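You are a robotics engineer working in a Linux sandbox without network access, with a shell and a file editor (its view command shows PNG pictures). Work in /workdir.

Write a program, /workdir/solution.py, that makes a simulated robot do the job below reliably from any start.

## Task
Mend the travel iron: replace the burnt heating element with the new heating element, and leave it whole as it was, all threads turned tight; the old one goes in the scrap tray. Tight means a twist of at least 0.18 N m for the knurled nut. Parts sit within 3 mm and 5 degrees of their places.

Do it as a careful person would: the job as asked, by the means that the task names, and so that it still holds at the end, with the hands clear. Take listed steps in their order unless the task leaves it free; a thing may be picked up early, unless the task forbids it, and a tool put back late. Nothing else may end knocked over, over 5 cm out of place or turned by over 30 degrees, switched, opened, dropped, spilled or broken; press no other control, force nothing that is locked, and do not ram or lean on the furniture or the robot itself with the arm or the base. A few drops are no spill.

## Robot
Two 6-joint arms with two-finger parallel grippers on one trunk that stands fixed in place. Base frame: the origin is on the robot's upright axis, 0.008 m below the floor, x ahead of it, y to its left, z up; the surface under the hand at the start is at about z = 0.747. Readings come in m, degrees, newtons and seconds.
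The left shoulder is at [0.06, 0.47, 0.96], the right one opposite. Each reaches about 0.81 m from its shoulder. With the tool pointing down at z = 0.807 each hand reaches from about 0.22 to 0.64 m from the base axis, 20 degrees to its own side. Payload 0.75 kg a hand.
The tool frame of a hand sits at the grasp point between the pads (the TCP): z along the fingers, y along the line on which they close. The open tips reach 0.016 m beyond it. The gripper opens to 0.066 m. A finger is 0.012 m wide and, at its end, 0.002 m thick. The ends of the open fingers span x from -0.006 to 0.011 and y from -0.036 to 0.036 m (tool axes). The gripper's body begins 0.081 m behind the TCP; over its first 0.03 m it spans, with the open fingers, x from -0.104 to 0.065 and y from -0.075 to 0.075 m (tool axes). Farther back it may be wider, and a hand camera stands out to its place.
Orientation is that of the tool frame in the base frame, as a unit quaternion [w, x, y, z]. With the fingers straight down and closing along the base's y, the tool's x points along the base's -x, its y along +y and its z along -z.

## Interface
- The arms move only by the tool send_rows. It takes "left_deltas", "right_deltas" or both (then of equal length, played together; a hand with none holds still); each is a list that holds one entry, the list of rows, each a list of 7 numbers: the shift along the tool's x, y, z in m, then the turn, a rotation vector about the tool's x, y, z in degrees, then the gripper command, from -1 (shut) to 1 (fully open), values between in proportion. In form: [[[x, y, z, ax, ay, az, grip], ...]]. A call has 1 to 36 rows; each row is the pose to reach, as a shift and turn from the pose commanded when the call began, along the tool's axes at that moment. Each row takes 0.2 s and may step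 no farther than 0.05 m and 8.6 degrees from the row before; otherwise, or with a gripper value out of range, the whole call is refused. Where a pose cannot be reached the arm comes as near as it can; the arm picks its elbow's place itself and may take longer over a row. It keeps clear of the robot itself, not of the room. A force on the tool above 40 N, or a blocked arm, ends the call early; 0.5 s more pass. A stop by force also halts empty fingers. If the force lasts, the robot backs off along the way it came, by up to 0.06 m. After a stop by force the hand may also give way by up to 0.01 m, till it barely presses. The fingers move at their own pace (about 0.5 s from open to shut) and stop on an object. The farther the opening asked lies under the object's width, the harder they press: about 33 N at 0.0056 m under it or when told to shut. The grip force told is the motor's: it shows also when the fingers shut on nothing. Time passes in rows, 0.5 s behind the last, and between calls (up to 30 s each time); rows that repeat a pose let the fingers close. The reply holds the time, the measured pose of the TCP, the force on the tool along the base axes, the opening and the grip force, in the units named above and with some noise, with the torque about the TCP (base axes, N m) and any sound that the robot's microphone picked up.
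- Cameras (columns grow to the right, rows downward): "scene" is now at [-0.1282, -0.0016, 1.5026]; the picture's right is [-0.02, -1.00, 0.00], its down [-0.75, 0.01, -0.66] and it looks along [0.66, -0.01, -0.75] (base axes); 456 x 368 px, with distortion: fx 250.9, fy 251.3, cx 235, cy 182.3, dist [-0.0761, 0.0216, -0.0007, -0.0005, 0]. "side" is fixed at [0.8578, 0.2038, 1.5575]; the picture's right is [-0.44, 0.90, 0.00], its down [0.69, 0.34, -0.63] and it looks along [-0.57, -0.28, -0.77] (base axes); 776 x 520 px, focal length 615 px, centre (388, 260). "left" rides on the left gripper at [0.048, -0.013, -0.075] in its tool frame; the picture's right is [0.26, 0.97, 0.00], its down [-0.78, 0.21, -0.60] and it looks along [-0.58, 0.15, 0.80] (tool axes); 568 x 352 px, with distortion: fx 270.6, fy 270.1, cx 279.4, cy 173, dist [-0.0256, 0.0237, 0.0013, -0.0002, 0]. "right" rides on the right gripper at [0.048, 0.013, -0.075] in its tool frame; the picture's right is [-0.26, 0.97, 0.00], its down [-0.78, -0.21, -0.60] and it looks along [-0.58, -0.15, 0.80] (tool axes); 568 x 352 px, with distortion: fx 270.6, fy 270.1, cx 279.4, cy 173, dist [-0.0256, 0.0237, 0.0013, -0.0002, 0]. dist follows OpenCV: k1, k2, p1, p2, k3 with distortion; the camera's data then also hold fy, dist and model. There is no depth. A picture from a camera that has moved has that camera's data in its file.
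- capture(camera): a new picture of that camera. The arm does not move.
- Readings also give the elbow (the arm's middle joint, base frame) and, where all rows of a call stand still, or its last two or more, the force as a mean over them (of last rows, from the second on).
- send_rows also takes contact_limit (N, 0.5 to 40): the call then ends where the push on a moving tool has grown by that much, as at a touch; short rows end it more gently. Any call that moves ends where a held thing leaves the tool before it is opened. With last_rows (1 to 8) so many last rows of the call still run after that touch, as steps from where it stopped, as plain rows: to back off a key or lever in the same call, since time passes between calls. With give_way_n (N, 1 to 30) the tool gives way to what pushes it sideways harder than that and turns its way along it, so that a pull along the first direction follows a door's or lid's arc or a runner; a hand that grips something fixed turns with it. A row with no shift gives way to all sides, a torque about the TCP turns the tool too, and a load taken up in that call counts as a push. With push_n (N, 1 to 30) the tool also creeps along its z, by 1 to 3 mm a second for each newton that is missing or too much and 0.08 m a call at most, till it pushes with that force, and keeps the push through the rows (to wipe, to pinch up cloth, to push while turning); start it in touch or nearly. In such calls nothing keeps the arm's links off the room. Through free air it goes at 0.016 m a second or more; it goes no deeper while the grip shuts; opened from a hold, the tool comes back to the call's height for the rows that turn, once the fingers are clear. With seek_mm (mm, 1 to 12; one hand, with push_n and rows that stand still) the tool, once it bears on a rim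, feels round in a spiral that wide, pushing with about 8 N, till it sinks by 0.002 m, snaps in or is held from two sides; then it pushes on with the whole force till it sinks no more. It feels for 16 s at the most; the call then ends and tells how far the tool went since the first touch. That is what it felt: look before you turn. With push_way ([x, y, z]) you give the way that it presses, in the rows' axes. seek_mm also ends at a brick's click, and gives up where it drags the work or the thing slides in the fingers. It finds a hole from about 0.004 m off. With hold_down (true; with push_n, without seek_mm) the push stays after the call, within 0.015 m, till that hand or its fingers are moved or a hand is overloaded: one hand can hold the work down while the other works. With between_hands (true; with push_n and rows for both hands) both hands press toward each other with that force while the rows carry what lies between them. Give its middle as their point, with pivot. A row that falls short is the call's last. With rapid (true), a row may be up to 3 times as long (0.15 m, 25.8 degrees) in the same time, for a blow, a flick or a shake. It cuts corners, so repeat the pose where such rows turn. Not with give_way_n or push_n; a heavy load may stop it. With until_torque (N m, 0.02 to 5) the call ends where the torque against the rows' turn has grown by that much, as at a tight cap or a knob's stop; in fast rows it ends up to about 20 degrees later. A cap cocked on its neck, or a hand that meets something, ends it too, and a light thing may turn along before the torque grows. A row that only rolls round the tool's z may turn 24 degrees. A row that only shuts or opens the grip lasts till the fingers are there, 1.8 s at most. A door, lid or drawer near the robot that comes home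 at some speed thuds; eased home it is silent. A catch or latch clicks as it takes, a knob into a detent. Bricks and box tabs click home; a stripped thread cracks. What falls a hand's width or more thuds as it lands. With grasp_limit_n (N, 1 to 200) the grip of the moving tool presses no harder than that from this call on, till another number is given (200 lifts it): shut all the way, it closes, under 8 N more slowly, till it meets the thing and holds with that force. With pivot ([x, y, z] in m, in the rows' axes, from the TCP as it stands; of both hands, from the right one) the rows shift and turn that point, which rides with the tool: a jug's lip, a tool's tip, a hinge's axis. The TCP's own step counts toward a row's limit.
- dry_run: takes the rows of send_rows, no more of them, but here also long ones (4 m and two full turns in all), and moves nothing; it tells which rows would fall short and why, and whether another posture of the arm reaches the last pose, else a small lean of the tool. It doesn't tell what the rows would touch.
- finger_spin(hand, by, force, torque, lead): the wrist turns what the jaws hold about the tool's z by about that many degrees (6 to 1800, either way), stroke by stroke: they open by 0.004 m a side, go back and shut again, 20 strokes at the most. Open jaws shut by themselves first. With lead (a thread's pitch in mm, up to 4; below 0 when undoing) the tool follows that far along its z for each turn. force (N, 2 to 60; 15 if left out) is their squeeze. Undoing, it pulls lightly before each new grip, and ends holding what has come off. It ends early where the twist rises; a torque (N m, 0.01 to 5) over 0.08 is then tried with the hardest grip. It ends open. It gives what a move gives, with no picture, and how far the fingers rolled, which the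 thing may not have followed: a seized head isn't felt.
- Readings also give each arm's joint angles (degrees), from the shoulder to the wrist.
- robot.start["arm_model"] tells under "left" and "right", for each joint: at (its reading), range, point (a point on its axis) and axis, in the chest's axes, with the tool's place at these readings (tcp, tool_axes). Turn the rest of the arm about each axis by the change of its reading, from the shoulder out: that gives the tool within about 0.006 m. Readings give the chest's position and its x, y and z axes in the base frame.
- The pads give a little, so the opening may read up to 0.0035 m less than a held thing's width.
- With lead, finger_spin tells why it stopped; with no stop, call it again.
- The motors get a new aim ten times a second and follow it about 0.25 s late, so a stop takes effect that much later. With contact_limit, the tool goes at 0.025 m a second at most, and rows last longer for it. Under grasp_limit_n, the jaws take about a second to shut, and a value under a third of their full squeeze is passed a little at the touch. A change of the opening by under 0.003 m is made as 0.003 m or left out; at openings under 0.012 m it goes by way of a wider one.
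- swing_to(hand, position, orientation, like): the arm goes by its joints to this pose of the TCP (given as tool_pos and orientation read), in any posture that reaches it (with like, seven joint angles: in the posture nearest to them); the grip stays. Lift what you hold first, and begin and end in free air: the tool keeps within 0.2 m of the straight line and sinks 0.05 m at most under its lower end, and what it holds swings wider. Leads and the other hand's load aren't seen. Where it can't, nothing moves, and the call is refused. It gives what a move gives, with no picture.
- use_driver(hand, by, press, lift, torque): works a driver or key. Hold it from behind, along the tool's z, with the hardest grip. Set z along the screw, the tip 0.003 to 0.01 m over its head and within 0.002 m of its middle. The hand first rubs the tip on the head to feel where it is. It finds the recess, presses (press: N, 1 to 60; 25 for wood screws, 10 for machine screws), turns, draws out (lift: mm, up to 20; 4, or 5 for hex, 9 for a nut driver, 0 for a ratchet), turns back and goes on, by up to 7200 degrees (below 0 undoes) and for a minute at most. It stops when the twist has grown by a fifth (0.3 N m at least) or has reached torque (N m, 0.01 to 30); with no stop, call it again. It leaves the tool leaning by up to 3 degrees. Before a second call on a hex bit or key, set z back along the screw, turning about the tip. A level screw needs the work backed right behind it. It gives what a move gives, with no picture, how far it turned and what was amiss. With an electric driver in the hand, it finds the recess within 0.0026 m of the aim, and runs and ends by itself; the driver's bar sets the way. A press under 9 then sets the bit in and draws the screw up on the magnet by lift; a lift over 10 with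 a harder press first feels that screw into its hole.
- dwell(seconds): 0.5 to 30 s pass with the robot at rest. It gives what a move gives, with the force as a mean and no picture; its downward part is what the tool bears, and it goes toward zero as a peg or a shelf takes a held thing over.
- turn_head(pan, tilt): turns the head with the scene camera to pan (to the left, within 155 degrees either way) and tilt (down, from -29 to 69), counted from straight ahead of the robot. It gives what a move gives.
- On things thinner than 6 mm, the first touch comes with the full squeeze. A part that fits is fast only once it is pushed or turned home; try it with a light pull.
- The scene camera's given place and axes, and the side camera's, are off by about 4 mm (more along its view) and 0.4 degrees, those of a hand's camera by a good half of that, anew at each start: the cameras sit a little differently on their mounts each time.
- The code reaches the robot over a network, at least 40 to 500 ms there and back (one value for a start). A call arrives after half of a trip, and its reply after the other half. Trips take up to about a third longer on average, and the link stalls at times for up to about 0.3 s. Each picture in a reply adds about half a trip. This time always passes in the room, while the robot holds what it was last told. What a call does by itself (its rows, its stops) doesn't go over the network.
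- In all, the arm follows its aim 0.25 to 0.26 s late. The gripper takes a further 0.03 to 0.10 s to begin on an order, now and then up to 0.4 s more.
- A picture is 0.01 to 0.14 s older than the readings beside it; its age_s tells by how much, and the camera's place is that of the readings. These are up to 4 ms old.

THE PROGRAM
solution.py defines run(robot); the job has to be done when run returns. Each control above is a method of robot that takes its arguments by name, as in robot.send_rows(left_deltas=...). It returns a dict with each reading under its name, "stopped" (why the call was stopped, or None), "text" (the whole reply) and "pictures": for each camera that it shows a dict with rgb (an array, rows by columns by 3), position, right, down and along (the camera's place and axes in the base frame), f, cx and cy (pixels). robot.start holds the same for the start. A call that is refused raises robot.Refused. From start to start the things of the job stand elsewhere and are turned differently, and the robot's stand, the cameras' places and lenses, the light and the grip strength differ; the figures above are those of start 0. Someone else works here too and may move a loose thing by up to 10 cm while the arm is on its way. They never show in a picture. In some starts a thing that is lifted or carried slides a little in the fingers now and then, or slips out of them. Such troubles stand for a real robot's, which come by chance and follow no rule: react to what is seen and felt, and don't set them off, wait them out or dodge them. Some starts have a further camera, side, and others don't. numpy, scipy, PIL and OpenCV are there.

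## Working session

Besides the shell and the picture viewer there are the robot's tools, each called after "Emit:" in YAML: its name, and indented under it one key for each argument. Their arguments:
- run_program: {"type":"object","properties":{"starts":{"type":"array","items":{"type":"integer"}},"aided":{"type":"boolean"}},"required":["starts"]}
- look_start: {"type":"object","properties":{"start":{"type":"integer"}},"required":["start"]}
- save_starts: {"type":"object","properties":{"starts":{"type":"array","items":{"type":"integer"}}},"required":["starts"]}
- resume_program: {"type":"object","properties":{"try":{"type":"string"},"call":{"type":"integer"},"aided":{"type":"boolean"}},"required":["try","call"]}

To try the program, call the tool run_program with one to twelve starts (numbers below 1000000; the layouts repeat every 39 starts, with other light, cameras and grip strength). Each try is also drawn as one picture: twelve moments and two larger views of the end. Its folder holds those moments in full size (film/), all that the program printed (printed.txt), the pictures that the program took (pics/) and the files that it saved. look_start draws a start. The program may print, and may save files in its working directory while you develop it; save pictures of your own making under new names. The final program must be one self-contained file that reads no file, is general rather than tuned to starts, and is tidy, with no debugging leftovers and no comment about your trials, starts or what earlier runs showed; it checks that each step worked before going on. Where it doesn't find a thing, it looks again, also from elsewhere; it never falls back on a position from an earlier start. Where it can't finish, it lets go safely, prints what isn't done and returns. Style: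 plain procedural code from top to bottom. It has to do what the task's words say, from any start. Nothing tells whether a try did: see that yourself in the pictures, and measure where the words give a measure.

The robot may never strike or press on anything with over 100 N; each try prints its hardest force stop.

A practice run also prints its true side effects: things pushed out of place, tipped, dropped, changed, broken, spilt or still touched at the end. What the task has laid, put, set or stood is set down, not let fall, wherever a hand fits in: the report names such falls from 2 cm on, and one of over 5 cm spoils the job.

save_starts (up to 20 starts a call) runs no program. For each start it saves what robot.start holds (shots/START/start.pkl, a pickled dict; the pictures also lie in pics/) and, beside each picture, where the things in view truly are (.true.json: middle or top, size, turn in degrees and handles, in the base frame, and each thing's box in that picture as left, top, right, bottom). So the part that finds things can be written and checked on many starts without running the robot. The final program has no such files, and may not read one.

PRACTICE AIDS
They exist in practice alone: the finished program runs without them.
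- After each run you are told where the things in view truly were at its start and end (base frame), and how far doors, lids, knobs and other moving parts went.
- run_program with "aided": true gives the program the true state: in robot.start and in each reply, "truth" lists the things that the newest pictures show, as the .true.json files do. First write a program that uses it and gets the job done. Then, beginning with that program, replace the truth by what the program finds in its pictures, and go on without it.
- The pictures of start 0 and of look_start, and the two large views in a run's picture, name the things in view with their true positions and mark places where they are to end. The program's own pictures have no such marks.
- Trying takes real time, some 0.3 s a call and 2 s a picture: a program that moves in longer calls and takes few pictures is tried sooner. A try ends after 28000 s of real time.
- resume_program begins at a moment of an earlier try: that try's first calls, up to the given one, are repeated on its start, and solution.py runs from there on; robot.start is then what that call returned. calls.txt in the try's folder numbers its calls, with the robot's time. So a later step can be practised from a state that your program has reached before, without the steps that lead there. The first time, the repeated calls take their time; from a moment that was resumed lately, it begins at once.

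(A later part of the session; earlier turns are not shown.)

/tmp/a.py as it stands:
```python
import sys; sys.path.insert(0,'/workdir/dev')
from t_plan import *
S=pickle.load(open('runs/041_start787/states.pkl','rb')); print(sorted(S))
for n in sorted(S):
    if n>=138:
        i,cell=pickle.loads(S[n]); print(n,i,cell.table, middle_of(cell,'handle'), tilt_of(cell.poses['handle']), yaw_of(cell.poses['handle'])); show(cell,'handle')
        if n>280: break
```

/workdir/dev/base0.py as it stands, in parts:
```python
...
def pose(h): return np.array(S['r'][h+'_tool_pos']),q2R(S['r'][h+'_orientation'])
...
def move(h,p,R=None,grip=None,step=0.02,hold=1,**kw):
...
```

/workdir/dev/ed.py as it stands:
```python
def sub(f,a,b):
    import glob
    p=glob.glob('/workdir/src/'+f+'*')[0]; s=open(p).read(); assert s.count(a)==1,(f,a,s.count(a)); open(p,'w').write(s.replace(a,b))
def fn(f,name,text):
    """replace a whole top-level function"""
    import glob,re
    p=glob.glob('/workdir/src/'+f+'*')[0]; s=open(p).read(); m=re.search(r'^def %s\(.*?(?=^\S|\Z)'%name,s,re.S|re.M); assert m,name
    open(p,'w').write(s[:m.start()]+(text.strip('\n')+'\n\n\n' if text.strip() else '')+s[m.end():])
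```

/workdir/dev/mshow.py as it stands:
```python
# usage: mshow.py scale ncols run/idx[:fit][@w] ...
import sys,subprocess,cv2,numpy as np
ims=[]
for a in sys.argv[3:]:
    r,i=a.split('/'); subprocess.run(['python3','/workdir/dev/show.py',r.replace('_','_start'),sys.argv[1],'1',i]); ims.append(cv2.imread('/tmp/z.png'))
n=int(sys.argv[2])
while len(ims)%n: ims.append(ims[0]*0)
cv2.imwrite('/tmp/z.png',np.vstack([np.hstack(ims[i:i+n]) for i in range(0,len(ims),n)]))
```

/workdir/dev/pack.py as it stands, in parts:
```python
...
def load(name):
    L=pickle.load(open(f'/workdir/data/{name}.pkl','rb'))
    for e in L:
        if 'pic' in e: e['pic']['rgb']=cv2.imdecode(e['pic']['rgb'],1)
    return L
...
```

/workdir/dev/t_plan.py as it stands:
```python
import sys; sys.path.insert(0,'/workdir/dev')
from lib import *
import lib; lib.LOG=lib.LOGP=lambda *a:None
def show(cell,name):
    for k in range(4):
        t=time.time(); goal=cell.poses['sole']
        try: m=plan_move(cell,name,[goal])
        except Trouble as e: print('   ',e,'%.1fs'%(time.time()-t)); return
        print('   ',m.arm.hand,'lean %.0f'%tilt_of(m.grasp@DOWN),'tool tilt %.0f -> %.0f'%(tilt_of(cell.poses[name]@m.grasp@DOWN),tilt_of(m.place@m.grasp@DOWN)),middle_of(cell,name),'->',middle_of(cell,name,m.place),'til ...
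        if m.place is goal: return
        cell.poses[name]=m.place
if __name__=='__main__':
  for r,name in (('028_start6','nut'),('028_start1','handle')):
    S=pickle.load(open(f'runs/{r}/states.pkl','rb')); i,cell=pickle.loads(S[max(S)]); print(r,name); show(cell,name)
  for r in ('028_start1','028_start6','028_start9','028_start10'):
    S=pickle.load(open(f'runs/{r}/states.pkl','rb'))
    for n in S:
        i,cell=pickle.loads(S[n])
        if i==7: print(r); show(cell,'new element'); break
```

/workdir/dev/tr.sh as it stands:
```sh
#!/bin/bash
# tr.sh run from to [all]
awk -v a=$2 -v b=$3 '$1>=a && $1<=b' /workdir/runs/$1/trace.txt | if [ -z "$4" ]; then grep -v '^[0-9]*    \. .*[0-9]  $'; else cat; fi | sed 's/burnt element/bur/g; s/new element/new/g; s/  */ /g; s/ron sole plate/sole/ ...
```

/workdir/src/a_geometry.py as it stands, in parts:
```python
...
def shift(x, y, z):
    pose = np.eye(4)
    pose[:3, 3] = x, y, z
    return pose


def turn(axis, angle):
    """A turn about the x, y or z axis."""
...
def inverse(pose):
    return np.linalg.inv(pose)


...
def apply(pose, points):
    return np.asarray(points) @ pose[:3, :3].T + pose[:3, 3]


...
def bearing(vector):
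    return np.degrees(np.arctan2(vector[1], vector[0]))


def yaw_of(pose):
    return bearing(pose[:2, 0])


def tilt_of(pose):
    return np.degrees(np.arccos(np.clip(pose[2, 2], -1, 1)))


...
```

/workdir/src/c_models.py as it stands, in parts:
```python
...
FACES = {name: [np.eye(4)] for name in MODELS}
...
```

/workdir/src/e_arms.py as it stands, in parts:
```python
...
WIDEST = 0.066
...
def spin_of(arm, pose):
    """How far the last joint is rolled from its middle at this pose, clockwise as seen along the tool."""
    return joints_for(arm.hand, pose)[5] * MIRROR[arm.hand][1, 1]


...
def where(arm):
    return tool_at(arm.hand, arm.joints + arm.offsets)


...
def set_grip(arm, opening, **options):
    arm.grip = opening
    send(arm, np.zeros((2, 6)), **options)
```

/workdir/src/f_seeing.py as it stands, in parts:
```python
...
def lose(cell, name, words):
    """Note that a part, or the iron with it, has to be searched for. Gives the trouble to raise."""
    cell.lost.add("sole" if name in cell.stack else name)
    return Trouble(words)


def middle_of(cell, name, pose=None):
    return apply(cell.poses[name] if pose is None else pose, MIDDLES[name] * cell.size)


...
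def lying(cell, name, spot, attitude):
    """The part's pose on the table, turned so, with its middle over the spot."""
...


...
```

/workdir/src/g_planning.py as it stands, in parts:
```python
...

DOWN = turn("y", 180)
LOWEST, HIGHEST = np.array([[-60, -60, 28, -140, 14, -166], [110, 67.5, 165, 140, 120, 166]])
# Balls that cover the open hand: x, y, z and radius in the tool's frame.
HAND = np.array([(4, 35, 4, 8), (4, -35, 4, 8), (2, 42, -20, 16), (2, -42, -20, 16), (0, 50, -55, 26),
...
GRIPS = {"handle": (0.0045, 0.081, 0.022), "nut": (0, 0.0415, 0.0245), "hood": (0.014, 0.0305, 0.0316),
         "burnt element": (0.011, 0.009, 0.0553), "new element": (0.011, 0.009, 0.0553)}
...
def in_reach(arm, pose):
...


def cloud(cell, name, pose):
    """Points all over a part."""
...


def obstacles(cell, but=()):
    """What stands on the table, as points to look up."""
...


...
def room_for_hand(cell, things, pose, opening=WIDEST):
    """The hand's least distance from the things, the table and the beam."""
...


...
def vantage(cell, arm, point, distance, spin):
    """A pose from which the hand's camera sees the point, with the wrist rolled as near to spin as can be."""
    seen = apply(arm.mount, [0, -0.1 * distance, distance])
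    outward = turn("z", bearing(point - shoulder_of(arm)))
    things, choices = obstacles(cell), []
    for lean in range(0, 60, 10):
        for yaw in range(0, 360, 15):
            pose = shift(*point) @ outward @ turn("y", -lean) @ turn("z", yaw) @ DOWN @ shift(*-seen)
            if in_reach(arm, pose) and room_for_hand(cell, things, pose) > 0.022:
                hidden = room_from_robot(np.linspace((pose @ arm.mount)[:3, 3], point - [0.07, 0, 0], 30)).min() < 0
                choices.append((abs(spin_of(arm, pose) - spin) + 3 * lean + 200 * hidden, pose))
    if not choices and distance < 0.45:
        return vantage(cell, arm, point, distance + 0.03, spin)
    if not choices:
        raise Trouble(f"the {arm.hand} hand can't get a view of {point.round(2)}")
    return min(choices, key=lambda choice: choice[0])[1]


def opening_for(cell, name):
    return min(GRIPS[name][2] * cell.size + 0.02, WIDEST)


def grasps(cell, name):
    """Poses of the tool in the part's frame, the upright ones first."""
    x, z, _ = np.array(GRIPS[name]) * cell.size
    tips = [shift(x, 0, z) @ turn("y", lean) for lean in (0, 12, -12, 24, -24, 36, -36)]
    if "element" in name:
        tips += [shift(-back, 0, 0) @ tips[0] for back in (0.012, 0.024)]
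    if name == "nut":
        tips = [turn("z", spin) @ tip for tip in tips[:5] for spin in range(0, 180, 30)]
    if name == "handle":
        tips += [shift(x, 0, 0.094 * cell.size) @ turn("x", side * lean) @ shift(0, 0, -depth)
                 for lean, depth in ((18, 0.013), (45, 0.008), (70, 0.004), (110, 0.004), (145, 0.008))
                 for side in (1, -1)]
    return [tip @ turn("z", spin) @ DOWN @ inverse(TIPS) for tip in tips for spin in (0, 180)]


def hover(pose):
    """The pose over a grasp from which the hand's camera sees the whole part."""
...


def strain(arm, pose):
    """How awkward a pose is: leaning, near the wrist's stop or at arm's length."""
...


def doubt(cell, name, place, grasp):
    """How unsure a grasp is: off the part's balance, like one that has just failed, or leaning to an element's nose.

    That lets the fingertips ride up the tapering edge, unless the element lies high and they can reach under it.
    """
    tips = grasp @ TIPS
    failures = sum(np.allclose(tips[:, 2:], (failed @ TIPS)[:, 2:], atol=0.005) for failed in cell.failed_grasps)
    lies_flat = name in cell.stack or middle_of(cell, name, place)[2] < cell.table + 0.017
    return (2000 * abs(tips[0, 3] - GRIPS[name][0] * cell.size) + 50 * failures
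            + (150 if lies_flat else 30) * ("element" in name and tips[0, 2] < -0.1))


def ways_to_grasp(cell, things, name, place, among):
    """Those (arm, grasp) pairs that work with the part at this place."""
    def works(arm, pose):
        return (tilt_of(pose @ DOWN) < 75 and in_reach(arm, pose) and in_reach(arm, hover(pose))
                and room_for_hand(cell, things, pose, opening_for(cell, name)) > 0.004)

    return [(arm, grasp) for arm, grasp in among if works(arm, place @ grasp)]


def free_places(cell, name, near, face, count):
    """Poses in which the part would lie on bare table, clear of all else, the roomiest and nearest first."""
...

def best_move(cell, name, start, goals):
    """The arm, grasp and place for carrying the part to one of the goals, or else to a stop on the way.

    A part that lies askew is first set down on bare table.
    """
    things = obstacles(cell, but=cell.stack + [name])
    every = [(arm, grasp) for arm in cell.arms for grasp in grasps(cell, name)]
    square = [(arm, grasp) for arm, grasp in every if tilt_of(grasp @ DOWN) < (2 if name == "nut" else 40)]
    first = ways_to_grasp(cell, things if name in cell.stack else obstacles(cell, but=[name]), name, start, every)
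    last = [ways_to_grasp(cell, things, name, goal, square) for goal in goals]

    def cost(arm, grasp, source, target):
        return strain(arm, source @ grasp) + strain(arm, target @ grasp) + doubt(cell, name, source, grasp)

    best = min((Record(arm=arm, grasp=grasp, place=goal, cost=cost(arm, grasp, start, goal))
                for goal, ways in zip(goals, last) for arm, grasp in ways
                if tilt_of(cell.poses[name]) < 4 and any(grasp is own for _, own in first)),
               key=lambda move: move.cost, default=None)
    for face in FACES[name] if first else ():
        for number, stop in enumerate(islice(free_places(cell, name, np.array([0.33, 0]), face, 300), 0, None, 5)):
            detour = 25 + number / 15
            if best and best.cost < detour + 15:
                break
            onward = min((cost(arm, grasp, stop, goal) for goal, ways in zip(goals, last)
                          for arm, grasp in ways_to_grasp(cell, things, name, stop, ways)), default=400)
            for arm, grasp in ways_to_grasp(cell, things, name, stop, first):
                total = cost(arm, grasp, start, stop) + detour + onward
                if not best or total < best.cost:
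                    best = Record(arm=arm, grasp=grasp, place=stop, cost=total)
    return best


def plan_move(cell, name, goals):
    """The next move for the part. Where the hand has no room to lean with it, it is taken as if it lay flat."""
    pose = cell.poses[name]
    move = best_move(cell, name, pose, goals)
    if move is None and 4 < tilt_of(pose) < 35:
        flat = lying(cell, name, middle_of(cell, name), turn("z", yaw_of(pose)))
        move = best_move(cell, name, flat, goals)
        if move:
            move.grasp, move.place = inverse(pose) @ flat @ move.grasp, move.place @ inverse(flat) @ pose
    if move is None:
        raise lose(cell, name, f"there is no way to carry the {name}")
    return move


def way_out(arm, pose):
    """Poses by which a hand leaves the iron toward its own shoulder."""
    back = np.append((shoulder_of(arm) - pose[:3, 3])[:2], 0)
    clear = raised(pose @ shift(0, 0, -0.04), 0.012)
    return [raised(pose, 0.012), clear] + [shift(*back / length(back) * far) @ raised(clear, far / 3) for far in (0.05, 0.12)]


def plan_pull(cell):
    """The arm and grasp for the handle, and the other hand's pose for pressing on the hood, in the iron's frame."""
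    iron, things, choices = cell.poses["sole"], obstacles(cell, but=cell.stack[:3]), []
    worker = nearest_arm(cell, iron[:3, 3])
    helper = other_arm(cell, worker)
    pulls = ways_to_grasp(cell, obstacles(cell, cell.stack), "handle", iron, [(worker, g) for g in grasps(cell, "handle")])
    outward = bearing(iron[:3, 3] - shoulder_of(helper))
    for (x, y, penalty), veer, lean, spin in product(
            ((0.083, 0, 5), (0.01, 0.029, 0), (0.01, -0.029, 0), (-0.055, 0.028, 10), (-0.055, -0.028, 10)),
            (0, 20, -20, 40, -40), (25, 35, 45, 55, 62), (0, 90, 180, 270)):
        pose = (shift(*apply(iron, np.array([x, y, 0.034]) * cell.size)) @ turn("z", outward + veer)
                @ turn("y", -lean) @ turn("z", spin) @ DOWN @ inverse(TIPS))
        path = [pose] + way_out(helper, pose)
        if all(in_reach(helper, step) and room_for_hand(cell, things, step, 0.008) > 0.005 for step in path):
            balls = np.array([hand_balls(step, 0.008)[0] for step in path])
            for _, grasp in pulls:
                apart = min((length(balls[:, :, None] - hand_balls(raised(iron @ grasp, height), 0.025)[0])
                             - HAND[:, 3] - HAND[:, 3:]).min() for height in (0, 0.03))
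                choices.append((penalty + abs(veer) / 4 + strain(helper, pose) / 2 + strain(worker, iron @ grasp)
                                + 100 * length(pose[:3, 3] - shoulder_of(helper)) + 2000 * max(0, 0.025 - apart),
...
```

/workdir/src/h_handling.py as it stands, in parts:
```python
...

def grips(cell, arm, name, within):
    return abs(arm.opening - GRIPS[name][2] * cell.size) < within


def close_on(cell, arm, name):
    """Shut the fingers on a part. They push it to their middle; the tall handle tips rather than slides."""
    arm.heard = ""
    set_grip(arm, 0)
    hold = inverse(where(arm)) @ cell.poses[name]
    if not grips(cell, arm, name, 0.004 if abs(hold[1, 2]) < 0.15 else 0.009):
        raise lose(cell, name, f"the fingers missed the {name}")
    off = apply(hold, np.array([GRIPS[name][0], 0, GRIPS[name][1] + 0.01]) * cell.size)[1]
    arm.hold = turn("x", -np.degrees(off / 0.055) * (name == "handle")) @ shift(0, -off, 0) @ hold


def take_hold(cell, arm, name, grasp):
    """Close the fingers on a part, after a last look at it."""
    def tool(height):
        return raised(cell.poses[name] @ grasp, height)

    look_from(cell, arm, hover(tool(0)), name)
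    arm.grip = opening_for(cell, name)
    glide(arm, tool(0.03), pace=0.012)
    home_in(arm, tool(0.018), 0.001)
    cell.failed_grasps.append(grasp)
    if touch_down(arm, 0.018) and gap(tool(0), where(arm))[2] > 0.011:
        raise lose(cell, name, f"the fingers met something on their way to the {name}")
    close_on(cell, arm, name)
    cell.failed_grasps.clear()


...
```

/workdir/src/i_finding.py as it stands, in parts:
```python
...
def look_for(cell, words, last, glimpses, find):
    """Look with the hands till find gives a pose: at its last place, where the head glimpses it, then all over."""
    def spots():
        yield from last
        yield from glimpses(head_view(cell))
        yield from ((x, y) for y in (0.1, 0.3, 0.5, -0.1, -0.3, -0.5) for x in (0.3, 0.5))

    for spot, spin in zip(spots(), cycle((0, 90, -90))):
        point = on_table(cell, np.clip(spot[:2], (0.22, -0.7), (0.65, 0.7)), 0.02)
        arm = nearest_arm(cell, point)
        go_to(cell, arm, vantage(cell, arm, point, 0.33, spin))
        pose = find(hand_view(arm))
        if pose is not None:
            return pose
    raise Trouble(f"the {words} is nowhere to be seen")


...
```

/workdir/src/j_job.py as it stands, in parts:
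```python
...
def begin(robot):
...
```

```bash
cd /workdir && bash dev/tr.sh 041_start38 310 327 all | grep -v "fit 4[0-9] new 0\.[0-4]" | cut -c1-150 | head -50;  grep -n "STOP" runs/041_start38/trace.txt | cut -c1-260; cat runs/041_start38/printed.txt | cut -c1-200
```

```text
310 recover 
310 STEP 7 put_on new
310 take_hold right new 
311 . l t674 [ 306.7 582.1 1028.2] q5 -2.7 F [-4.1, -2.1, -3.5] Mz 0.0 op66.1 0.1 
312 . swing l t675 [ 306.4 583.1 1028.2] q5 -2.9 F [-4.8, -3.0, -3.8] Mz 0.03 op66.1 0.0 
313 . r t681 [ 257.4 -197.3 804.6] q5 -30.8 F [1.0, 1.8, 4.0] Mz -0.04 op66.1 0.1 
314 . swing r t682 [ 257.2 -197.3 804.6] q5 -30.8 F [0.4, -1.3, 1.9] Mz -0.03 op66.1 0.1 
315 fit 44 new 0.74 [-0.1 -0.4 1.2 0.1 -0. -0. ] tilt23.5 ERR [-2.2 2. 1.2] 1 t24
315 fit 44 new 0.74 [ 2.4 5.5 -10.8 0.1 -0. -0. ] tilt23.6 ERR [-2.3 2. 1.2] 1 t24
315 fit 44 new 0.74 [ 4.8 11.5 -22.8 0.1 -0. -0. ] tilt23.6 ERR [-2.3 2. 1.2] 1 t24
315 fit 44 new 0.73 [-0.1 -0.4 1.2 0.1 0. -0. ] tilt23.5 ERR [-2.3 2. 1.2] 1 t24
315 fit 44 new 0.74 [-0. -0. 0. -0. 0. 0.] tilt23.5 ERR [-2.3 2. 1.2] 1 t24
315 fit 44 new 0.74 [ 0. 0. -0. 0. 0. 0.] tilt23.5 ERR [-2.3 2. 1.2] 1 t24
315 fit 44 new 0.74 [ 0. 0. -0. 0. 0. 0.] tilt23.5 ERR [-2.2 2. 1.2] 1 t24
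316 . r t684 [ 262.1 -167.4 781.3] q5 -28.3 F [-3.5, -5.6, 2.9] Mz -0.06 op66.1 0.1 
317 . r t686 [ 263.1 -165.9 770.6] q5 -28.2 F [1.7, 0.8, 3.3] Mz -0.02 op66.1 0.0 
318 . r t688 [ 261.9 -168.7 769.6] q5 -28.6 F [0.9, 1.0, 3.8] Mz -0.02 op66.1 0.1 
318 home_in miss [ 0.1 0. 0.3 0.1 0.1 -0.2] trim [-0.8 -2.2 -0.6 -0.2 0.1 0.2] q [ 55.9 24.3 118.7 0.9 35.7 -28.5]
319 . r t689 [ 262.3 -168.6 766. ] q5 -28.6 F [1.5, 1.9, 3.5] Mz -0.01 op66.1 0.1 
320 . r t690 [ 261.6 -169.4 763.5] q5 -28.6 F [1.2, 1.7, 4.5] Mz -0.05 op66.1 0.2 
321 . r t691 [ 261.3 -169.6 760.6] q5 -28.5 F [-0.1, -0.4, 8.6] Mz -0.11 op65.8 0.1 
322 . r t692 [ 261.5 -169.5 760.5] q5 -28.1 F [-2.8, -1.7, 17.3] Mz -0.18 op65.5 0.0 
323 . r t694 [ 264.1 -169.8 760.5] q5 -28.7 F [-1.7, -3.5, 16.5] Mz -0.02 op54.3 32.5 
323 lift right new
324 . r t696 [ 260.1 -171.4 772.9] q5 -28.9 F [0.5, 2.1, -0.5] Mz 0.04 op5.3 32.9 STOP stopped in row 5 (right hand): the held thing left the tool; th
324 TROUBLE stopped in row 5 (right hand): the held thing left the tool; the commanded pose is now the measured one
324 recover 
325 . r t697 [ 260.1 -171.8 772.9] q5 -28.9 F [-1.1, -2.1, 0.1] Mz -0.04 op25.5 0.0 
326 . r t699 [ 260.1 -174.5 829.4] q5 -28.0 F [-0.4, -1.1, -6.4] Mz -0.08 op25.5 0.0 
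327 . r t700 [ 259.8 -173.9 830.9] q5 -28.2 F [0.3, 1.8, -5.3] Mz 0.0 op65.5 0.0 
327 search new
508:324    . send_ r t696 [ 260.1 -171.4  772.9] q5 -28.9 F [0.5, 2.1, -0.5] Mz 0.04 op5.3 32.9 STOP stopped in row 5 (right hand): the held thing left the tool; the commanded pose is now the measured one 
764:409    . send_ r t943 [ 500.1 -593.7  965.6] q5 -39.6 F [-9.4, 2.8, -1.6] Mz 0.0 op65.5 0.0 STOP stopped in row 6 (right hand): the arm was blocked (forearm on something outside); the commanded pose is now the measured one 
849:438    . send_ r t1028 [ 488.2 -590.6  963.6] q5 -37.8 F [-9.0, 3.4, -2.1] Mz 0.02 op65.5 0.0 STOP stopped in row 3 (right hand): the arm was blocked (hand on something outside); the commanded pose is now the measured one 
926:465    . send_ r t1116 [ 459.9 -592.   966.6] q5 -52.3 F [1.6, -0.7, 2.2] Mz -0.02 op65.5 0.1 STOP stopped in row 18 (right hand): the arm was blocked (hand on something outside); the commanded pose is now the measured one 
While fitting the new element: stopped in row 5 (right hand): the held thing left the tool; the commanded pose is now the measured one
While fitting the new element: there is no way to carry the new element
While fitting the new element: there is no way to carry the new element
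While fitting the new element: there is no way to carry the new element
While fitting the new element: stopped in row 6 (right hand): the arm was blocked (forearm on something outside); the commanded pose is now the measured one
While fitting the new element: stopped in row 3 (right hand): the arm was blocked (hand on something outside); the commanded pose is now the measured one
While fitting the new element: stopped in row 18 (right hand): the arm was blocked (hand on something outside); the commanded pose is now the measured one
Not done: fitting the new element; fitting the hood; starting the nut on its thread; turning the nut tight; pressing the handle home
```

View /workdir/runs/041_start38/film.png

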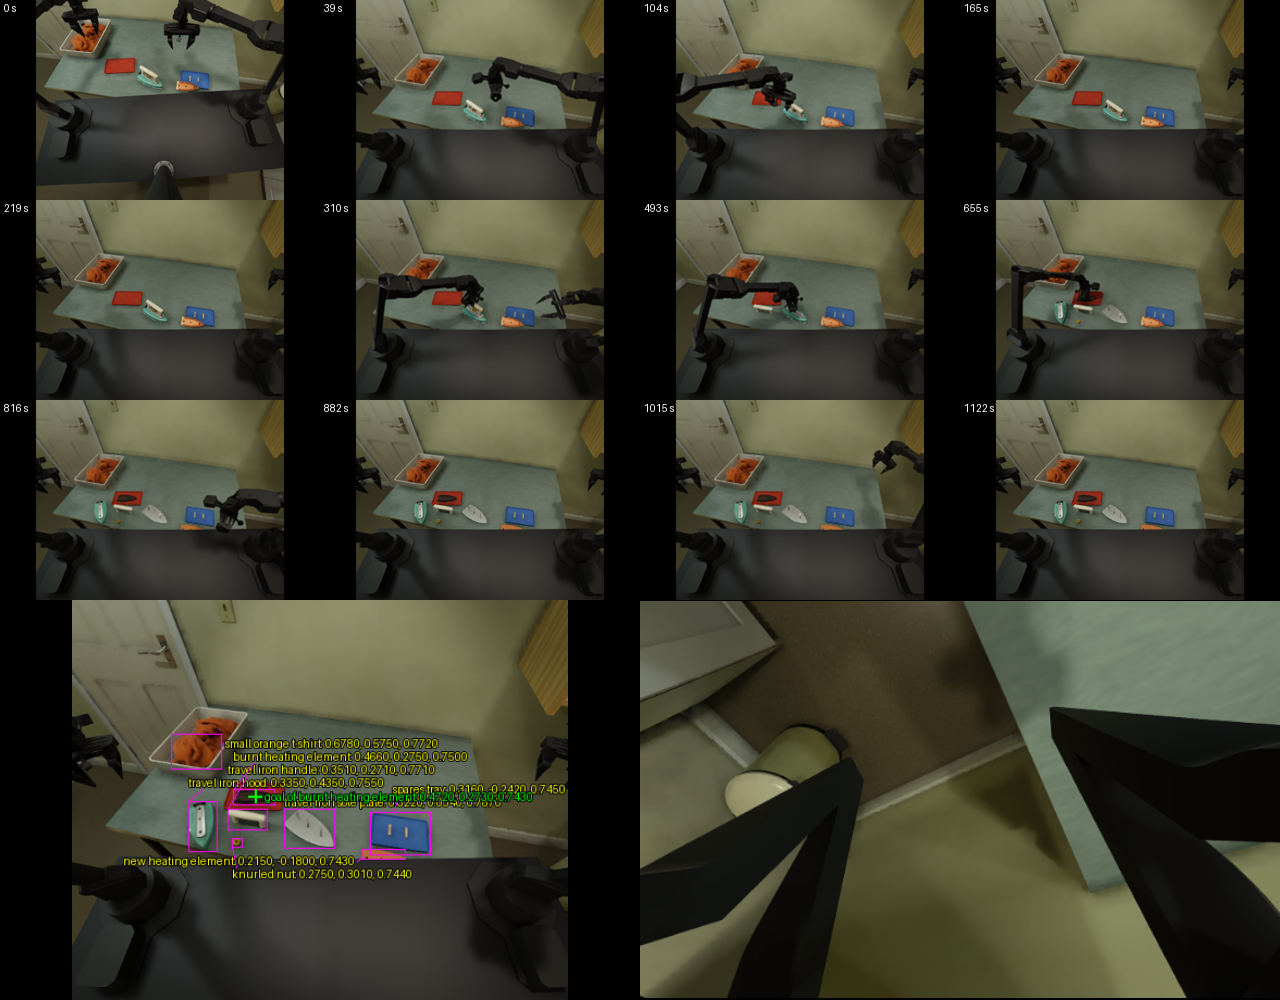

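```bash
cd /workdir && python3 dev/mshow.py 1 2 041_38/44:0 041_38/45 041_38/46:0 041_38/47:0;  bash dev/tr.sh 041_start38 327 409 | grep -v "candidate 0\.[0-2]" | grep -v "fit .* 0\.[0-2]" | awk '!s[$1 $2]++' | cut -c1-140 | head -40; sed -n 25,54p src/c_models.py
```

```text
327 search new
331 candidate 0.49 0.47 [ 211.2 -179.8 756.3]
342 candidate 0.31 0.60 [ 232.7 -178.6 742.9]
346 candidate 0.46 0.66 [ 212. -176.8 745.5]
349 fit 50 new 0.45 [ 1.1 1.2 0.5 1. 1.5 -0.3] tilt15.7 ERR [-1.9 4.3 3.3] -1 t179
349 STEP 7 put_on new
349 TROUBLE there is no way to carry the new
349 recover 
349 search new
360 candidate 0.31 0.48 [ 227.2 -177.8 762.5]
364 candidate 0.42 0.64 [ 217.5 -186. 754.9]
367 fit 55 new 0.47 [ 0.4 1.3 1.9 0.6 0. -0.1] tilt10.7 ERR [-0.4 2.2 10. ] -0 t179
367 STEP 7 put_on new
367 TROUBLE there is no way to carry the new
367 recover 
367 search new
378 candidate 0.31 0.47 [ 223.7 -177.5 769.6]
382 candidate 0.43 0.64 [ 216.7 -186.2 753.9]
385 fit 60 new 0.47 [ -3.7 8.1 -13.5 2.3 2. -0.5] tilt15.4 ERR [-1.9 4.1 3.4] -1 t179
385 STEP 7 put_on new
385 TROUBLE there is no way to carry the new
385 recover 
385 search new
388 candidate 0.30 0.73 [ 230.8 -165. 737.1]
396 candidate 0.31 0.57 [ 230.4 -179. 747.2]
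400 candidate 0.43 0.65 [ 218. -186.4 756.6]
409 . r t943 [ 500.1 -593.7 965.6] q5 -39.6 F [-9.4, 2.8, -1.6] Mz 0.0 op65.5 0.0 STOP stopped in row 6 (right hand): the arm was blocked (f
409 recover 
409 search new


def holes(z, outer, middle):
    return [("hole", lathe(x, 0, [(r, z), (r, z + 0.05)], 14))
            for x, r in ((REAR_PIN, outer), (0, middle), (FRONT_PIN, outer))]


def element_model(metal, ceramic):
    plate = [outline(-57.8, 81.9, 29.5, z, -28.5, 2.57, 0.089, 3.5, 2.6) for z in (12.1, 15.6)]
    rim = tube(outline(-47.6, 72.2, 24.2, 19.4, -21.4, 2.4, 0.063, 5, 0)[1:-1], 4.1)
    blocks = [(ceramic, [rounded_box(-57.3, -46.6, y - 6.4, y + 6.4, 0.5, z, 2) for z in (15.6, 24.4)], 1)
              for y in (-19.1, 19.1)]
    contacts = [("brass", lathe(-51.9, y, [(2.1, 24.4), (2.1, 25.5)], 10)) for y in (-19.1, 19.1)]
    return mesh((metal, plate), (metal, rim), *blocks, *contacts, *holes(15.6, 4.6, 3.8))


def finger_model(side):
    wedge = np.array([[(28.4, 7.3, -65.6), (28.4, 28.5, -65.6), (-28.1, 28.5, -65.6), (-28.1, 7.3, -65.6)],
                      [(9.4, 0.1, 16), (9.4, 2.1, 16), (-0.4, 2.1, 16), (-0.4, 0.1, 16)]])
    hub = lathe(-44, 0, [(20, 9), (20, 45)], 12)[..., [1, 2, 0]]
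    return mesh(*[("black", (rings * [1, side, 1])[:, ::side]) for rings in (wedge, hub)])


# All parts share one frame, in which they sit assembled: origin under the stud, x to the nose, z up.
MODELS = {
    "sole": mesh(("steel", [iron_outline(-72.8, 106.8, 44.8, 0), iron_outline(-73, 107, 45, 10.5),
                            iron_outline(-71.5, 105.5, 43.5, 12)], 1),
                 ("steel", lathe(0, 0, [(3.05, 11), (3.05, 55.5), (2, 57)], 12), 2),
                 *[("steel", lathe(x, 0, [(4.1, 11), (4.1, 54.1), (2.3, 55.9)], 12), 2)
                   for x in (REAR_PIN, FRONT_PIN)]),
```

View /tmp/z.png

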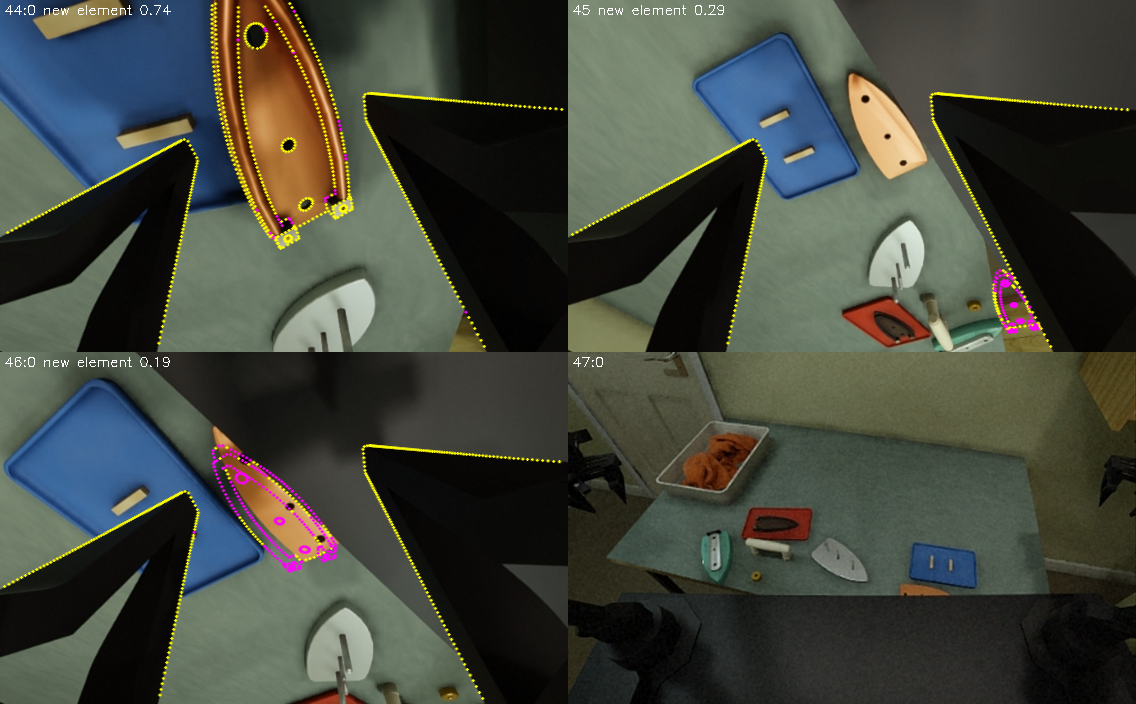

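```bash
cd /workdir && cat > /tmp/e.py <<'E'
import sys; sys.path.insert(0,'/workdir/dev')
from ed import *
sub('g','''                choices.append((abs(spin_of(arm, pose) - spin) + 3 * lean + 200 * hidden, pose))''',
'''                near_walls = np.maximum(np.abs(pose[:2, 3]) - [0.55, 0.42], 0).sum()
                choices.append((abs(spin_of(arm, pose) - spin) + 3 * lean + 200 * hidden + 2000 * near_walls, pose))''')
sub('i','for y in (0.1, 0.3, 0.5, -0.1, -0.3, -0.5) for x in (0.3, 0.5))','for y in (0.1, -0.1, 0.27, -0.27, 0.44, -0.44) for x in (0.3, 0.5))')
sub('i','(0.22, -0.7), (0.65, 0.7))','(0.22, -0.55), (0.62, 0.55))')
fn('g','opening_for','''
def by_rim(name, grasp):
    """Where the open hand has no room, an element is taken by the tube along its rim."""
    return "element" in name and abs(grasp[1, 3]) > 0.012


def width_at(cell, name, grasp):
    return cell.size * (0.009 if by_rim(name, grasp) else GRIPS[name][2])


def opening_for(cell, name, grasp=DOWN):
    return min(width_at(cell, name, grasp) + 0.02, WIDEST)
''')
sub('g','''for back in (0.012, 0.024)]
''','''for back in (0.012, 0.024)]
        tips += [shift(0, side * 0.024 * cell.size, 0.0194 * cell.size) @ turn("z", -4.5 * side)
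                 @ turn("x", -side * lean) @ shift(0, 0, -0.006) for lean in (5, 20) for side in (1, -1)]
''')
sub('g','''+ 50 * failures
''','''+ 50 * failures + 60 * by_rim(name, grasp)
''')
fn('g','ways_to_grasp','''
def ways_to_grasp(cell, things, name, place, among):
    """Those (arm, grasp) pairs that work with the part at this place."""
    def works(arm, pose, opening):
        return (tilt_of(pose @ DOWN) < 75 and in_reach(arm, pose) and in_reach(arm, hover(pose))
                and room_for_hand(cell, things, pose, opening) > 0.004)

    return [(arm, grasp) for arm, grasp in among if works(arm, place @ grasp, opening_for(cell, name, grasp))]
''')
sub('g','''    square = [(arm, grasp) for arm, grasp in every if tilt_of(grasp @ DOWN) < (2 if name == "nut" else 40)]
''','''    square = [(arm, grasp) for arm, grasp in every
              if tilt_of(grasp @ DOWN) < (2 if name == "nut" else 40) and not by_rim(name, grasp)]
''')
sub('g','''    best = min((Record(arm=arm, grasp=grasp, place=goal''','''    def onward(stop):
        """The cost from a stop on. Where that takes several moves, it is less the more squarely they can begin."""
        return min([cost(arm, grasp, stop, goal) for goal, ways in zip(goals, last)
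                    for arm, grasp in ways_to_grasp(cell, things, name, stop, ways)]
                   or [200 + strain(arm, stop @ grasp) + 3 * tilt_of(grasp @ DOWN)
                       for arm, grasp in ways_to_grasp(cell, things, name, stop, every)])

    best = min((Record(arm=arm, grasp=grasp, place=goal''')
sub('g','''            onward = min((cost(arm, grasp, stop, goal) for goal, ways in zip(goals, last)
                          for arm, grasp in ways_to_grasp(cell, things, name, stop, ways)), default=400)
            for arm, grasp in ways_to_grasp(cell, things, name, stop, first):
                total = cost(arm, grasp, start, stop) + detour + onward
                if not best or total < best.cost:
''','''            ways = ways_to_grasp(cell, things, name, stop, first)
            if ways:
                arm, grasp = min(ways, key=lambda way: cost(*way, start, stop))
                total = cost(arm, grasp, start, stop) + detour + onward(stop)
                if not best or total < best.cost:
''')
fn('h','grips','''
def grips(cell, arm, name, within):
    return abs(arm.opening - width_at(cell, name, inverse(arm.hold))) < within
''')
fn('h','close_on','''
def close_on(cell, arm, name):
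    """Shut the fingers on a part. They push it to their middle; the tall handle tips rather than slides."""
    arm.heard = ""
    set_grip(arm, 0)
    arm.hold = inverse(where(arm)) @ cell.poses[name]
    if not grips(cell, arm, name, 0.004 if abs(arm.hold[1, 2]) < 0.15 else 0.009):
        raise lose(cell, name, f"the fingers missed the {name}")
    if not by_rim(name, inverse(arm.hold)):
        off = apply(arm.hold, np.array([GRIPS[name][0], 0, GRIPS[name][1] + 0.01]) * cell.size)[1]
        arm.hold = turn("x", -np.degrees(off / 0.055) * (name == "handle")) @ shift(0, -off, 0) @ arm.hold
''')
sub('h','return abs(arm.opening - width_at','return arm.opening > 0.004 and abs(arm.opening - width_at')
E
python3 /tmp/e.py; cat >> /tmp/a.py <<'E'
S=pickle.load(open('runs/041_start38/states.pkl','rb')); i,cell=pickle.loads(S[310]); show(cell,'new element')
E
python3 /tmp/a.py; python3 - <<'E'
import json,glob,numpy as np
P={}
for f in glob.glob('/workdir/shots/39*/pics/*scene.true.json'):
    d=json.load(open(f)); d=d if isinstance(d,list) else d.get('things',d)
    for t in d:
        P.setdefault(t['name'],[]).append(t.get('centre') or t.get('top'))
for n in ('scrap tray','new heating element','travel iron sole plate'): a=np.array(P[n]); print(n,len(a),a.min(0),a.max(0))
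E
```

```text
[0, 12, 82, 98, 138, 170, 269, 370, 474, 575]
138 3 0.7338666317301349 [0.372 0.289 0.727] 22.41199041864718 37.95119970727953
    left lean 18 tool tilt 5 -> 18 [0.372 0.289 0.727] -> [0.45  0.075 0.764] tilt 0 cost 62  2.8s
    left lean 1 tool tilt 1 -> 1 [0.45  0.075 0.764] -> [0.333 0.117 0.804] tilt 0 cost 7 GOAL 0.1s
170 3 0.7338666317301349 [0.418 0.092 0.746] 91.00231323383882 -119.188882861816
    left lean 110 tool tilt 19 -> 19 [0.418 0.092 0.746] -> [0.435 0.015 0.746] tilt 91 cost 521  2.6s
    right lean 70 tool tilt 21 -> 70 [0.435 0.015 0.746] -> [0.495 0.105 0.764] tilt 0 cost 139  3.2s
    left lean 1 tool tilt 1 -> 1 [0.495 0.105 0.764] -> [0.333 0.117 0.804] tilt 0 cost 11 GOAL 0.1s
269 3 0.7338666317301349 [0.466 0.045 0.746] 91.01323046829651 -120.44514585274447
    left lean 110 tool tilt 19 -> 19 [0.466 0.045 0.746] -> [0.435 0.015 0.746] tilt 91 cost 520  2.5s
    right lean 70 tool tilt 21 -> 70 [0.435 0.015 0.746] -> [0.495 0.105 0.764] tilt 0 cost 139  3.1s
    left lean 1 tool tilt 1 -> 1 [0.495 0.105 0.764] -> [0.333 0.117 0.804] tilt 0 cost 11 GOAL 0.1s
370 3 0.7338666317301349 [0.466 0.044 0.746] 91.01169924721088 -120.23313200515771
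    left lean 110 tool tilt 19 -> 19 [0.466 0.044 0.746] -> [0.435 0.015 0.746] tilt 91 cost 520  2.5s
    right lean 70 tool tilt 21 -> 70 [0.435 0.015 0.746] -> [0.495 0.105 0.764] tilt 0 cost 139  3.3s
    left lean 1 tool tilt 1 -> 1 [0.495 0.105 0.764] -> [0.333 0.117 0.804] tilt 0 cost 11 GOAL 0.1s
    right lean 20 tool tilt 4 -> 20 [ 0.258 -0.183  0.756] -> [ 0.42  -0.06   0.745] tilt 0 cost 172  2.1s
    right lean 1 tool tilt 1 -> 1 [ 0.42  -0.06   0.745] -> [0.324 0.058 0.759] tilt 0 cost 38 GOAL 0.0s
scrap tray 40 [0.24  0.039 0.736] [0.562 0.488 0.757]
new heating element 40 [ 0.244 -0.448  0.747] [0.55  0.007 0.77 ]
travel iron sole plate 40 [ 0.307 -0.196  0.757] [0.526 0.23  0.777]
```

```bash
cd /workdir && cat > /tmp/e.py <<'E'
import sys; sys.path.insert(0,'/workdir/dev')
from ed import *
sub('h','''    arm.grip = opening_for(cell, name)
''','''    arm.grip = opening_for(cell, name, grasp)
''')
E
python3 /tmp/e.py; cat > dev/t_lying.py <<'E'
import sys; sys.path.insert(0,'/workdir/dev')
from t_plan import *
rng=np.random.default_rng(int(sys.argv[2])); name=sys.argv[1]
step={'handle':11,'new element':7,'hood':8,'nut':9}[name]
for r in sorted(glob.glob('runs/041_start7*')):
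    S=pickle.load(open(r+'/states.pkl','rb')); S=[b for b in S.values() if pickle.loads(b)[0]==step]
    if not S: continue
    out=[]
    for k in range(5):
        i,cell=pickle.loads(S[0]); m=middle_of(cell,name); face=FACES[name][rng.integers(1,3) if name=='handle' else 0]
        things=obstacles(cell,but=[name]); 
        while True:
            p=m+(middle_of(cell,'sole')-m)*rng.random()+rng.normal(0,.05,3)
            pose=lying(cell,name,p,turn('z',rng.random()*360)@face)
            c=cloud(cell,name,pose)
            if things.query(c)[0].min()>0.008 and c[:,0].min()>0.19: break
        cell.poses[name]=pose; goal=cell.poses['sole']; res='LOOP'
        for n in range(4):
            try: mv=plan_move(cell,name,[goal])
            except Trouble: res='NOWAY'; break
            if mv.place is goal: res=str(n); break
            cell.poses[name]=mv.place
        out.append(res if len(res)<2 else '%s(%.2f %.2f yaw%.0f top%.0f d%.0f)'%(res,p[0],p[1],yaw_of(pose),bearing(pose[:3,2]),1e3*things.query(c)[0].min()))
    print(r[-3:],*out,flush=True)
E
(timeout 560 python3 dev/t_lying.py handle 1 > /tmp/o1 &  timeout 560 python3 dev/t_lying.py "new element" 1 > /tmp/o2; timeout 200 python3 dev/t_lying.py "hood" 1 >> /tmp/o2;  timeout 200 python3 dev/t_lying.py "nut" 1 >> /tmp/o2; wait); cat /tmp/o1 /tmp/o2
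```

```text
783 1 2 1 NOWAY(0.63 0.17 yaw-170 top-80 d10) 1
788 1 1 1 1 1
789 1 1 1 2 2
790 1 1 NOWAY(0.39 0.27 yaw29 top-61 d13) 1 2
791 1 2 1 2 2
793 1 2 2 1 2
794 1 LOOP(0.39 0.20 yaw-42 top48 d17) 1 1 LOOP(0.37 0.19 yaw-64 top26 d24)
796 1 1 2 1 2
783 1 1 1 0 1
788 0 0 0 0 1
789 1 1 1 1 1
790 1 1 1 0 1
791 0 0 0 0 1
793 0 1 0 1 1
794 0 1 1 1 1
796 0 1 0 0 0
783 1 1 0 0 1
788 0 0 0 0 0
789 0 0 0 0 0
790 0 0 0 0 0
791 1 0 0 0 0
793 0 0 0 0 0
794 0 0 0 0 0
796 0 0 0 0 0
783 0 0 0 0 1
788 0 0 0 0 0
789 0 0 0 0 0
790 0 0 0 0 0
791 0 0 0 1 0
793 0 0 0 0 1
794 0 0 0 0 0
796 0 0 0 0 0
```

```bash
cd /workdir && cat > /tmp/a.py <<'E'
import sys; sys.path.insert(0,'/workdir/dev')
from t_plan import *
def st(r):
    S=pickle.load(open(f'runs/041_start{r}/states.pkl','rb')); return [pickle.loads(b)[1] for b in S.values() if pickle.loads(b)[0]==11][0]
for r,x,y,yaw,f in((794,.39,.2,-42,2),(790,.39,.27,29,1),(783,.63,.17,-170,2)):
    cell=st(r); cell.poses['handle']=pose=lying(cell,'handle',np.array([x,y]),turn('z',yaw)@FACES['handle'][f]); print(r,bearing(pose[:3,2]),middle_of(cell,'sole')); show(cell,'handle')
    things=obstacles(cell,but=['handle'])
    if r!=794:
      for a in cell.arms:
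        for g in grasps(cell,'handle'):
            p=pose@g
            if tilt_of(p@DOWN)<75 and in_reach(a,p): print('     ',a.hand,round(tilt_of(g@DOWN)),in_reach(a,hover(p)),round(1e3*room_for_hand(cell,things,p,opening_for(cell,'handle'))))
E
python3 /tmp/a.py
```

```text
794 48.00000000000001 [0.382 0.033 0.777]
    left lean 110 tool tilt 19 -> 19 [0.39 0.2  0.76] -> [0.315 0.12  0.76 ] tilt 91 cost 511  2.3s
    left lean 110 tool tilt 19 -> 19 [0.315 0.12  0.76 ] -> [0.315 0.12  0.76 ] tilt 91 cost 512  2.3s
    left lean 110 tool tilt 19 -> 19 [0.315 0.12  0.76 ] -> [0.315 0.12  0.76 ] tilt 91 cost 512  2.3s
    left lean 110 tool tilt 19 -> 19 [0.315 0.12  0.76 ] -> [0.315 0.12  0.76 ] tilt 91 cost 512  2.3s
790 -61.0 [0.376 0.171 0.766]
    there is no way to carry the handle 0.0s
      left 45 True -18
      left 45 True -18
      left 70 True -18
      left 70 True -19
      left 110 True -3
      left 110 True -3
      left 145 True -7
      left 145 True -7
783 -80.00000000000001 [0.547 0.095 0.777]
    there is no way to carry the handle 0.0s
      left 145 True -7
```

```bash
cd /workdir && cat > /tmp/e.py <<'E'
import sys; sys.path.insert(0,'/workdir/dev')
from ed import *
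sub('g','def ways_to_grasp(cell, things, name, place, among):','def ways_to_grasp(cell, things, name, place, among, room=0.004):')
sub('g','pose, opening) > 0.004)','pose, opening) > room)')
fn('g','plan_move','')
fn('g','best_move','''
def plan_move(cell, name, goals):
    """The arm, grasp and place for carrying the part to one of the goals, or else to a stop on the way.

    A part that lies askew is first set down on bare table. One that is hemmed in is taken with no room to spare.
    """
    start, things = cell.poses[name], obstacles(cell, but=cell.stack + [name])
    around = things if name in cell.stack else obstacles(cell, but=[name])
    every = [(arm, grasp) for arm in cell.arms for grasp in grasps(cell, name)]
    square = [(arm, grasp) for arm, grasp in every
              if tilt_of(grasp @ DOWN) < (2 if name == "nut" else 40) and not by_rim(name, grasp)]
    first = ways_to_grasp(cell, around, name, start, every) or ways_to_grasp(cell, around, name, start, every, -0.008)
    last = [ways_to_grasp(cell, things, name, goal, square) for goal in goals]

    def cost(arm, grasp, source, target):
        return strain(arm, source @ grasp) + strain(arm, target @ grasp) + doubt(cell, name, source, grasp)

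    def onward(stop):
        """The cost from a stop on. Where that takes several moves, it is less the more squarely they can begin."""
        return min([cost(arm, grasp, stop, goal) for goal, ways in zip(goals, last)
                    for arm, grasp in ways_to_grasp(cell, things, name, stop, ways)]
                   or [200 + strain(arm, stop @ grasp) + 3 * tilt_of(grasp @ DOWN)
                       for arm, grasp in ways_to_grasp(cell, things, name, stop, every)])

    best = min((Record(arm=arm, grasp=grasp, place=goal, cost=cost(arm, grasp, start, goal))
                for goal, ways in zip(goals, last) for arm, grasp in ways
                if tilt_of(start) < 4 and any(grasp is own for _, own in first)),
               key=lambda move: move.cost, default=None)
    for (count, stride, toll), face in product(((300, 5, 25), (1000, 23, 160)), FACES[name] if first else ()):
        for number, stop in enumerate(islice(free_places(cell, name, BETWEEN_ARMS, face, count), 0, None, stride)):
            detour = toll + number / 15
            if best and best.cost < detour + 15:
                break
            ways = ways_to_grasp(cell, things, name, stop, first)
            if ways:
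                arm, grasp = min(ways, key=lambda way: cost(*way, start, stop))
                total = cost(arm, grasp, start, stop) + detour + onward(stop)
                if not best or total < best.cost:
                    best = Record(arm=arm, grasp=grasp, place=stop, cost=total)
    if best is None:
        raise lose(cell, name, f"there is no way to carry the {name}")
    return best
''')
sub('g','3 * tilt_of(grasp @ DOWN)','6 * tilt_of(grasp @ DOWN)')
sub('g','''DOWN = turn("y", 180)
''','''DOWN = turn("y", 180)
BETWEEN_ARMS = np.array([0.33, 0])
''')
E
python3 /tmp/e.py; python3 /tmp/a.py | grep -v "^      [lr]"; (timeout 500 python3 dev/t_lying.py handle 1 > /tmp/o1 &  timeout 500 python3 dev/t_lying.py handle 2 > /tmp/o2; wait); cat /tmp/o1 /tmp/o2
```

```text
794 48.00000000000001 [0.382 0.033 0.777]
    left lean 110 tool tilt 19 -> 19 [0.39 0.2  0.76] -> [0.315 0.12  0.76 ] tilt 91 cost 721  14.3s
    left lean 110 tool tilt 19 -> 19 [0.315 0.12  0.76 ] -> [0.315 0.12  0.76 ] tilt 91 cost 722  14.2s
    left lean 110 tool tilt 19 -> 19 [0.315 0.12  0.76 ] -> [0.315 0.12  0.76 ] tilt 91 cost 722  14.0s
    left lean 110 tool tilt 19 -> 19 [0.315 0.12  0.76 ] -> [0.315 0.12  0.76 ] tilt 91 cost 722  14.0s
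790 -61.0 [0.376 0.171 0.766]
    left lean 110 tool tilt 19 -> 19 [0.39 0.27 0.75] -> [0.36 0.03 0.75] tilt 91 cost 710  19.5s
    right lean 70 tool tilt 21 -> 70 [0.36 0.03 0.75] -> [0.345 0.    0.768] tilt 0 cost 131  6.0s
    left lean 1 tool tilt 1 -> 1 [0.345 0.    0.768] -> [0.387 0.177 0.81 ] tilt 0 cost 7 GOAL 0.0s
783 -80.00000000000001 [0.547 0.095 0.777]
    there is no way to carry the handle 14.1s
783 1 2 1 NOWAY(0.63 0.17 yaw-170 top-80 d10) 1
788 1 1 1 1 1
789 1 1 1 2 2
790 1 1 2 1 2
791 1 2 1 2 2
793 1 2 2 1 2
794 1 LOOP(0.39 0.20 yaw-42 top48 d17) 1 1 LOOP(0.37 0.19 yaw-64 top26 d24)
796 1 1 2 1 2
783 1 1 2 1 1
788 1 2 1 1 2
789 1 1 1 2 2
790 2 1 1 2 1
791 1 1 1 1 2
793 1 2 1 1 1
794 1 1 2 1 1
796 1 1 1 1 2
```

```bash
cd /workdir && cat > /tmp/b.py <<'E'
import sys; sys.path.insert(0,'/workdir/dev')
from t_plan import *
def st(r):
    S=pickle.load(open(f'runs/041_start{r}/states.pkl','rb')); return [pickle.loads(b)[1] for b in S.values() if pickle.loads(b)[0]==11][0]
cell=st(794); name='handle'
cell.poses['handle']=pose=lying(cell,'handle',np.array([.39,.2]),turn('z',-42)@FACES['handle'][2])
m=plan_move(cell,name,[cell.poses['sole']]); print(yaw_of(m.place),bearing(m.place[:3,2]))
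things=obstacles(cell,but=cell.stack+[name]); around=obstacles(cell,but=[name])
every = [(arm, grasp) for arm in cell.arms for grasp in grasps(cell, name)]
for T in things,around: print([(a.hand,round(tilt_of(g@DOWN))) for a,g in ways_to_grasp(cell,T,name,m.place,every)])
E
python3 /tmp/b.py
```

```text
-120.00000000000001 -30.00000000000003
[('left', 70), ('left', 70), ('left', 110), ('left', 110)]
[('left', 110), ('left', 110)]
```

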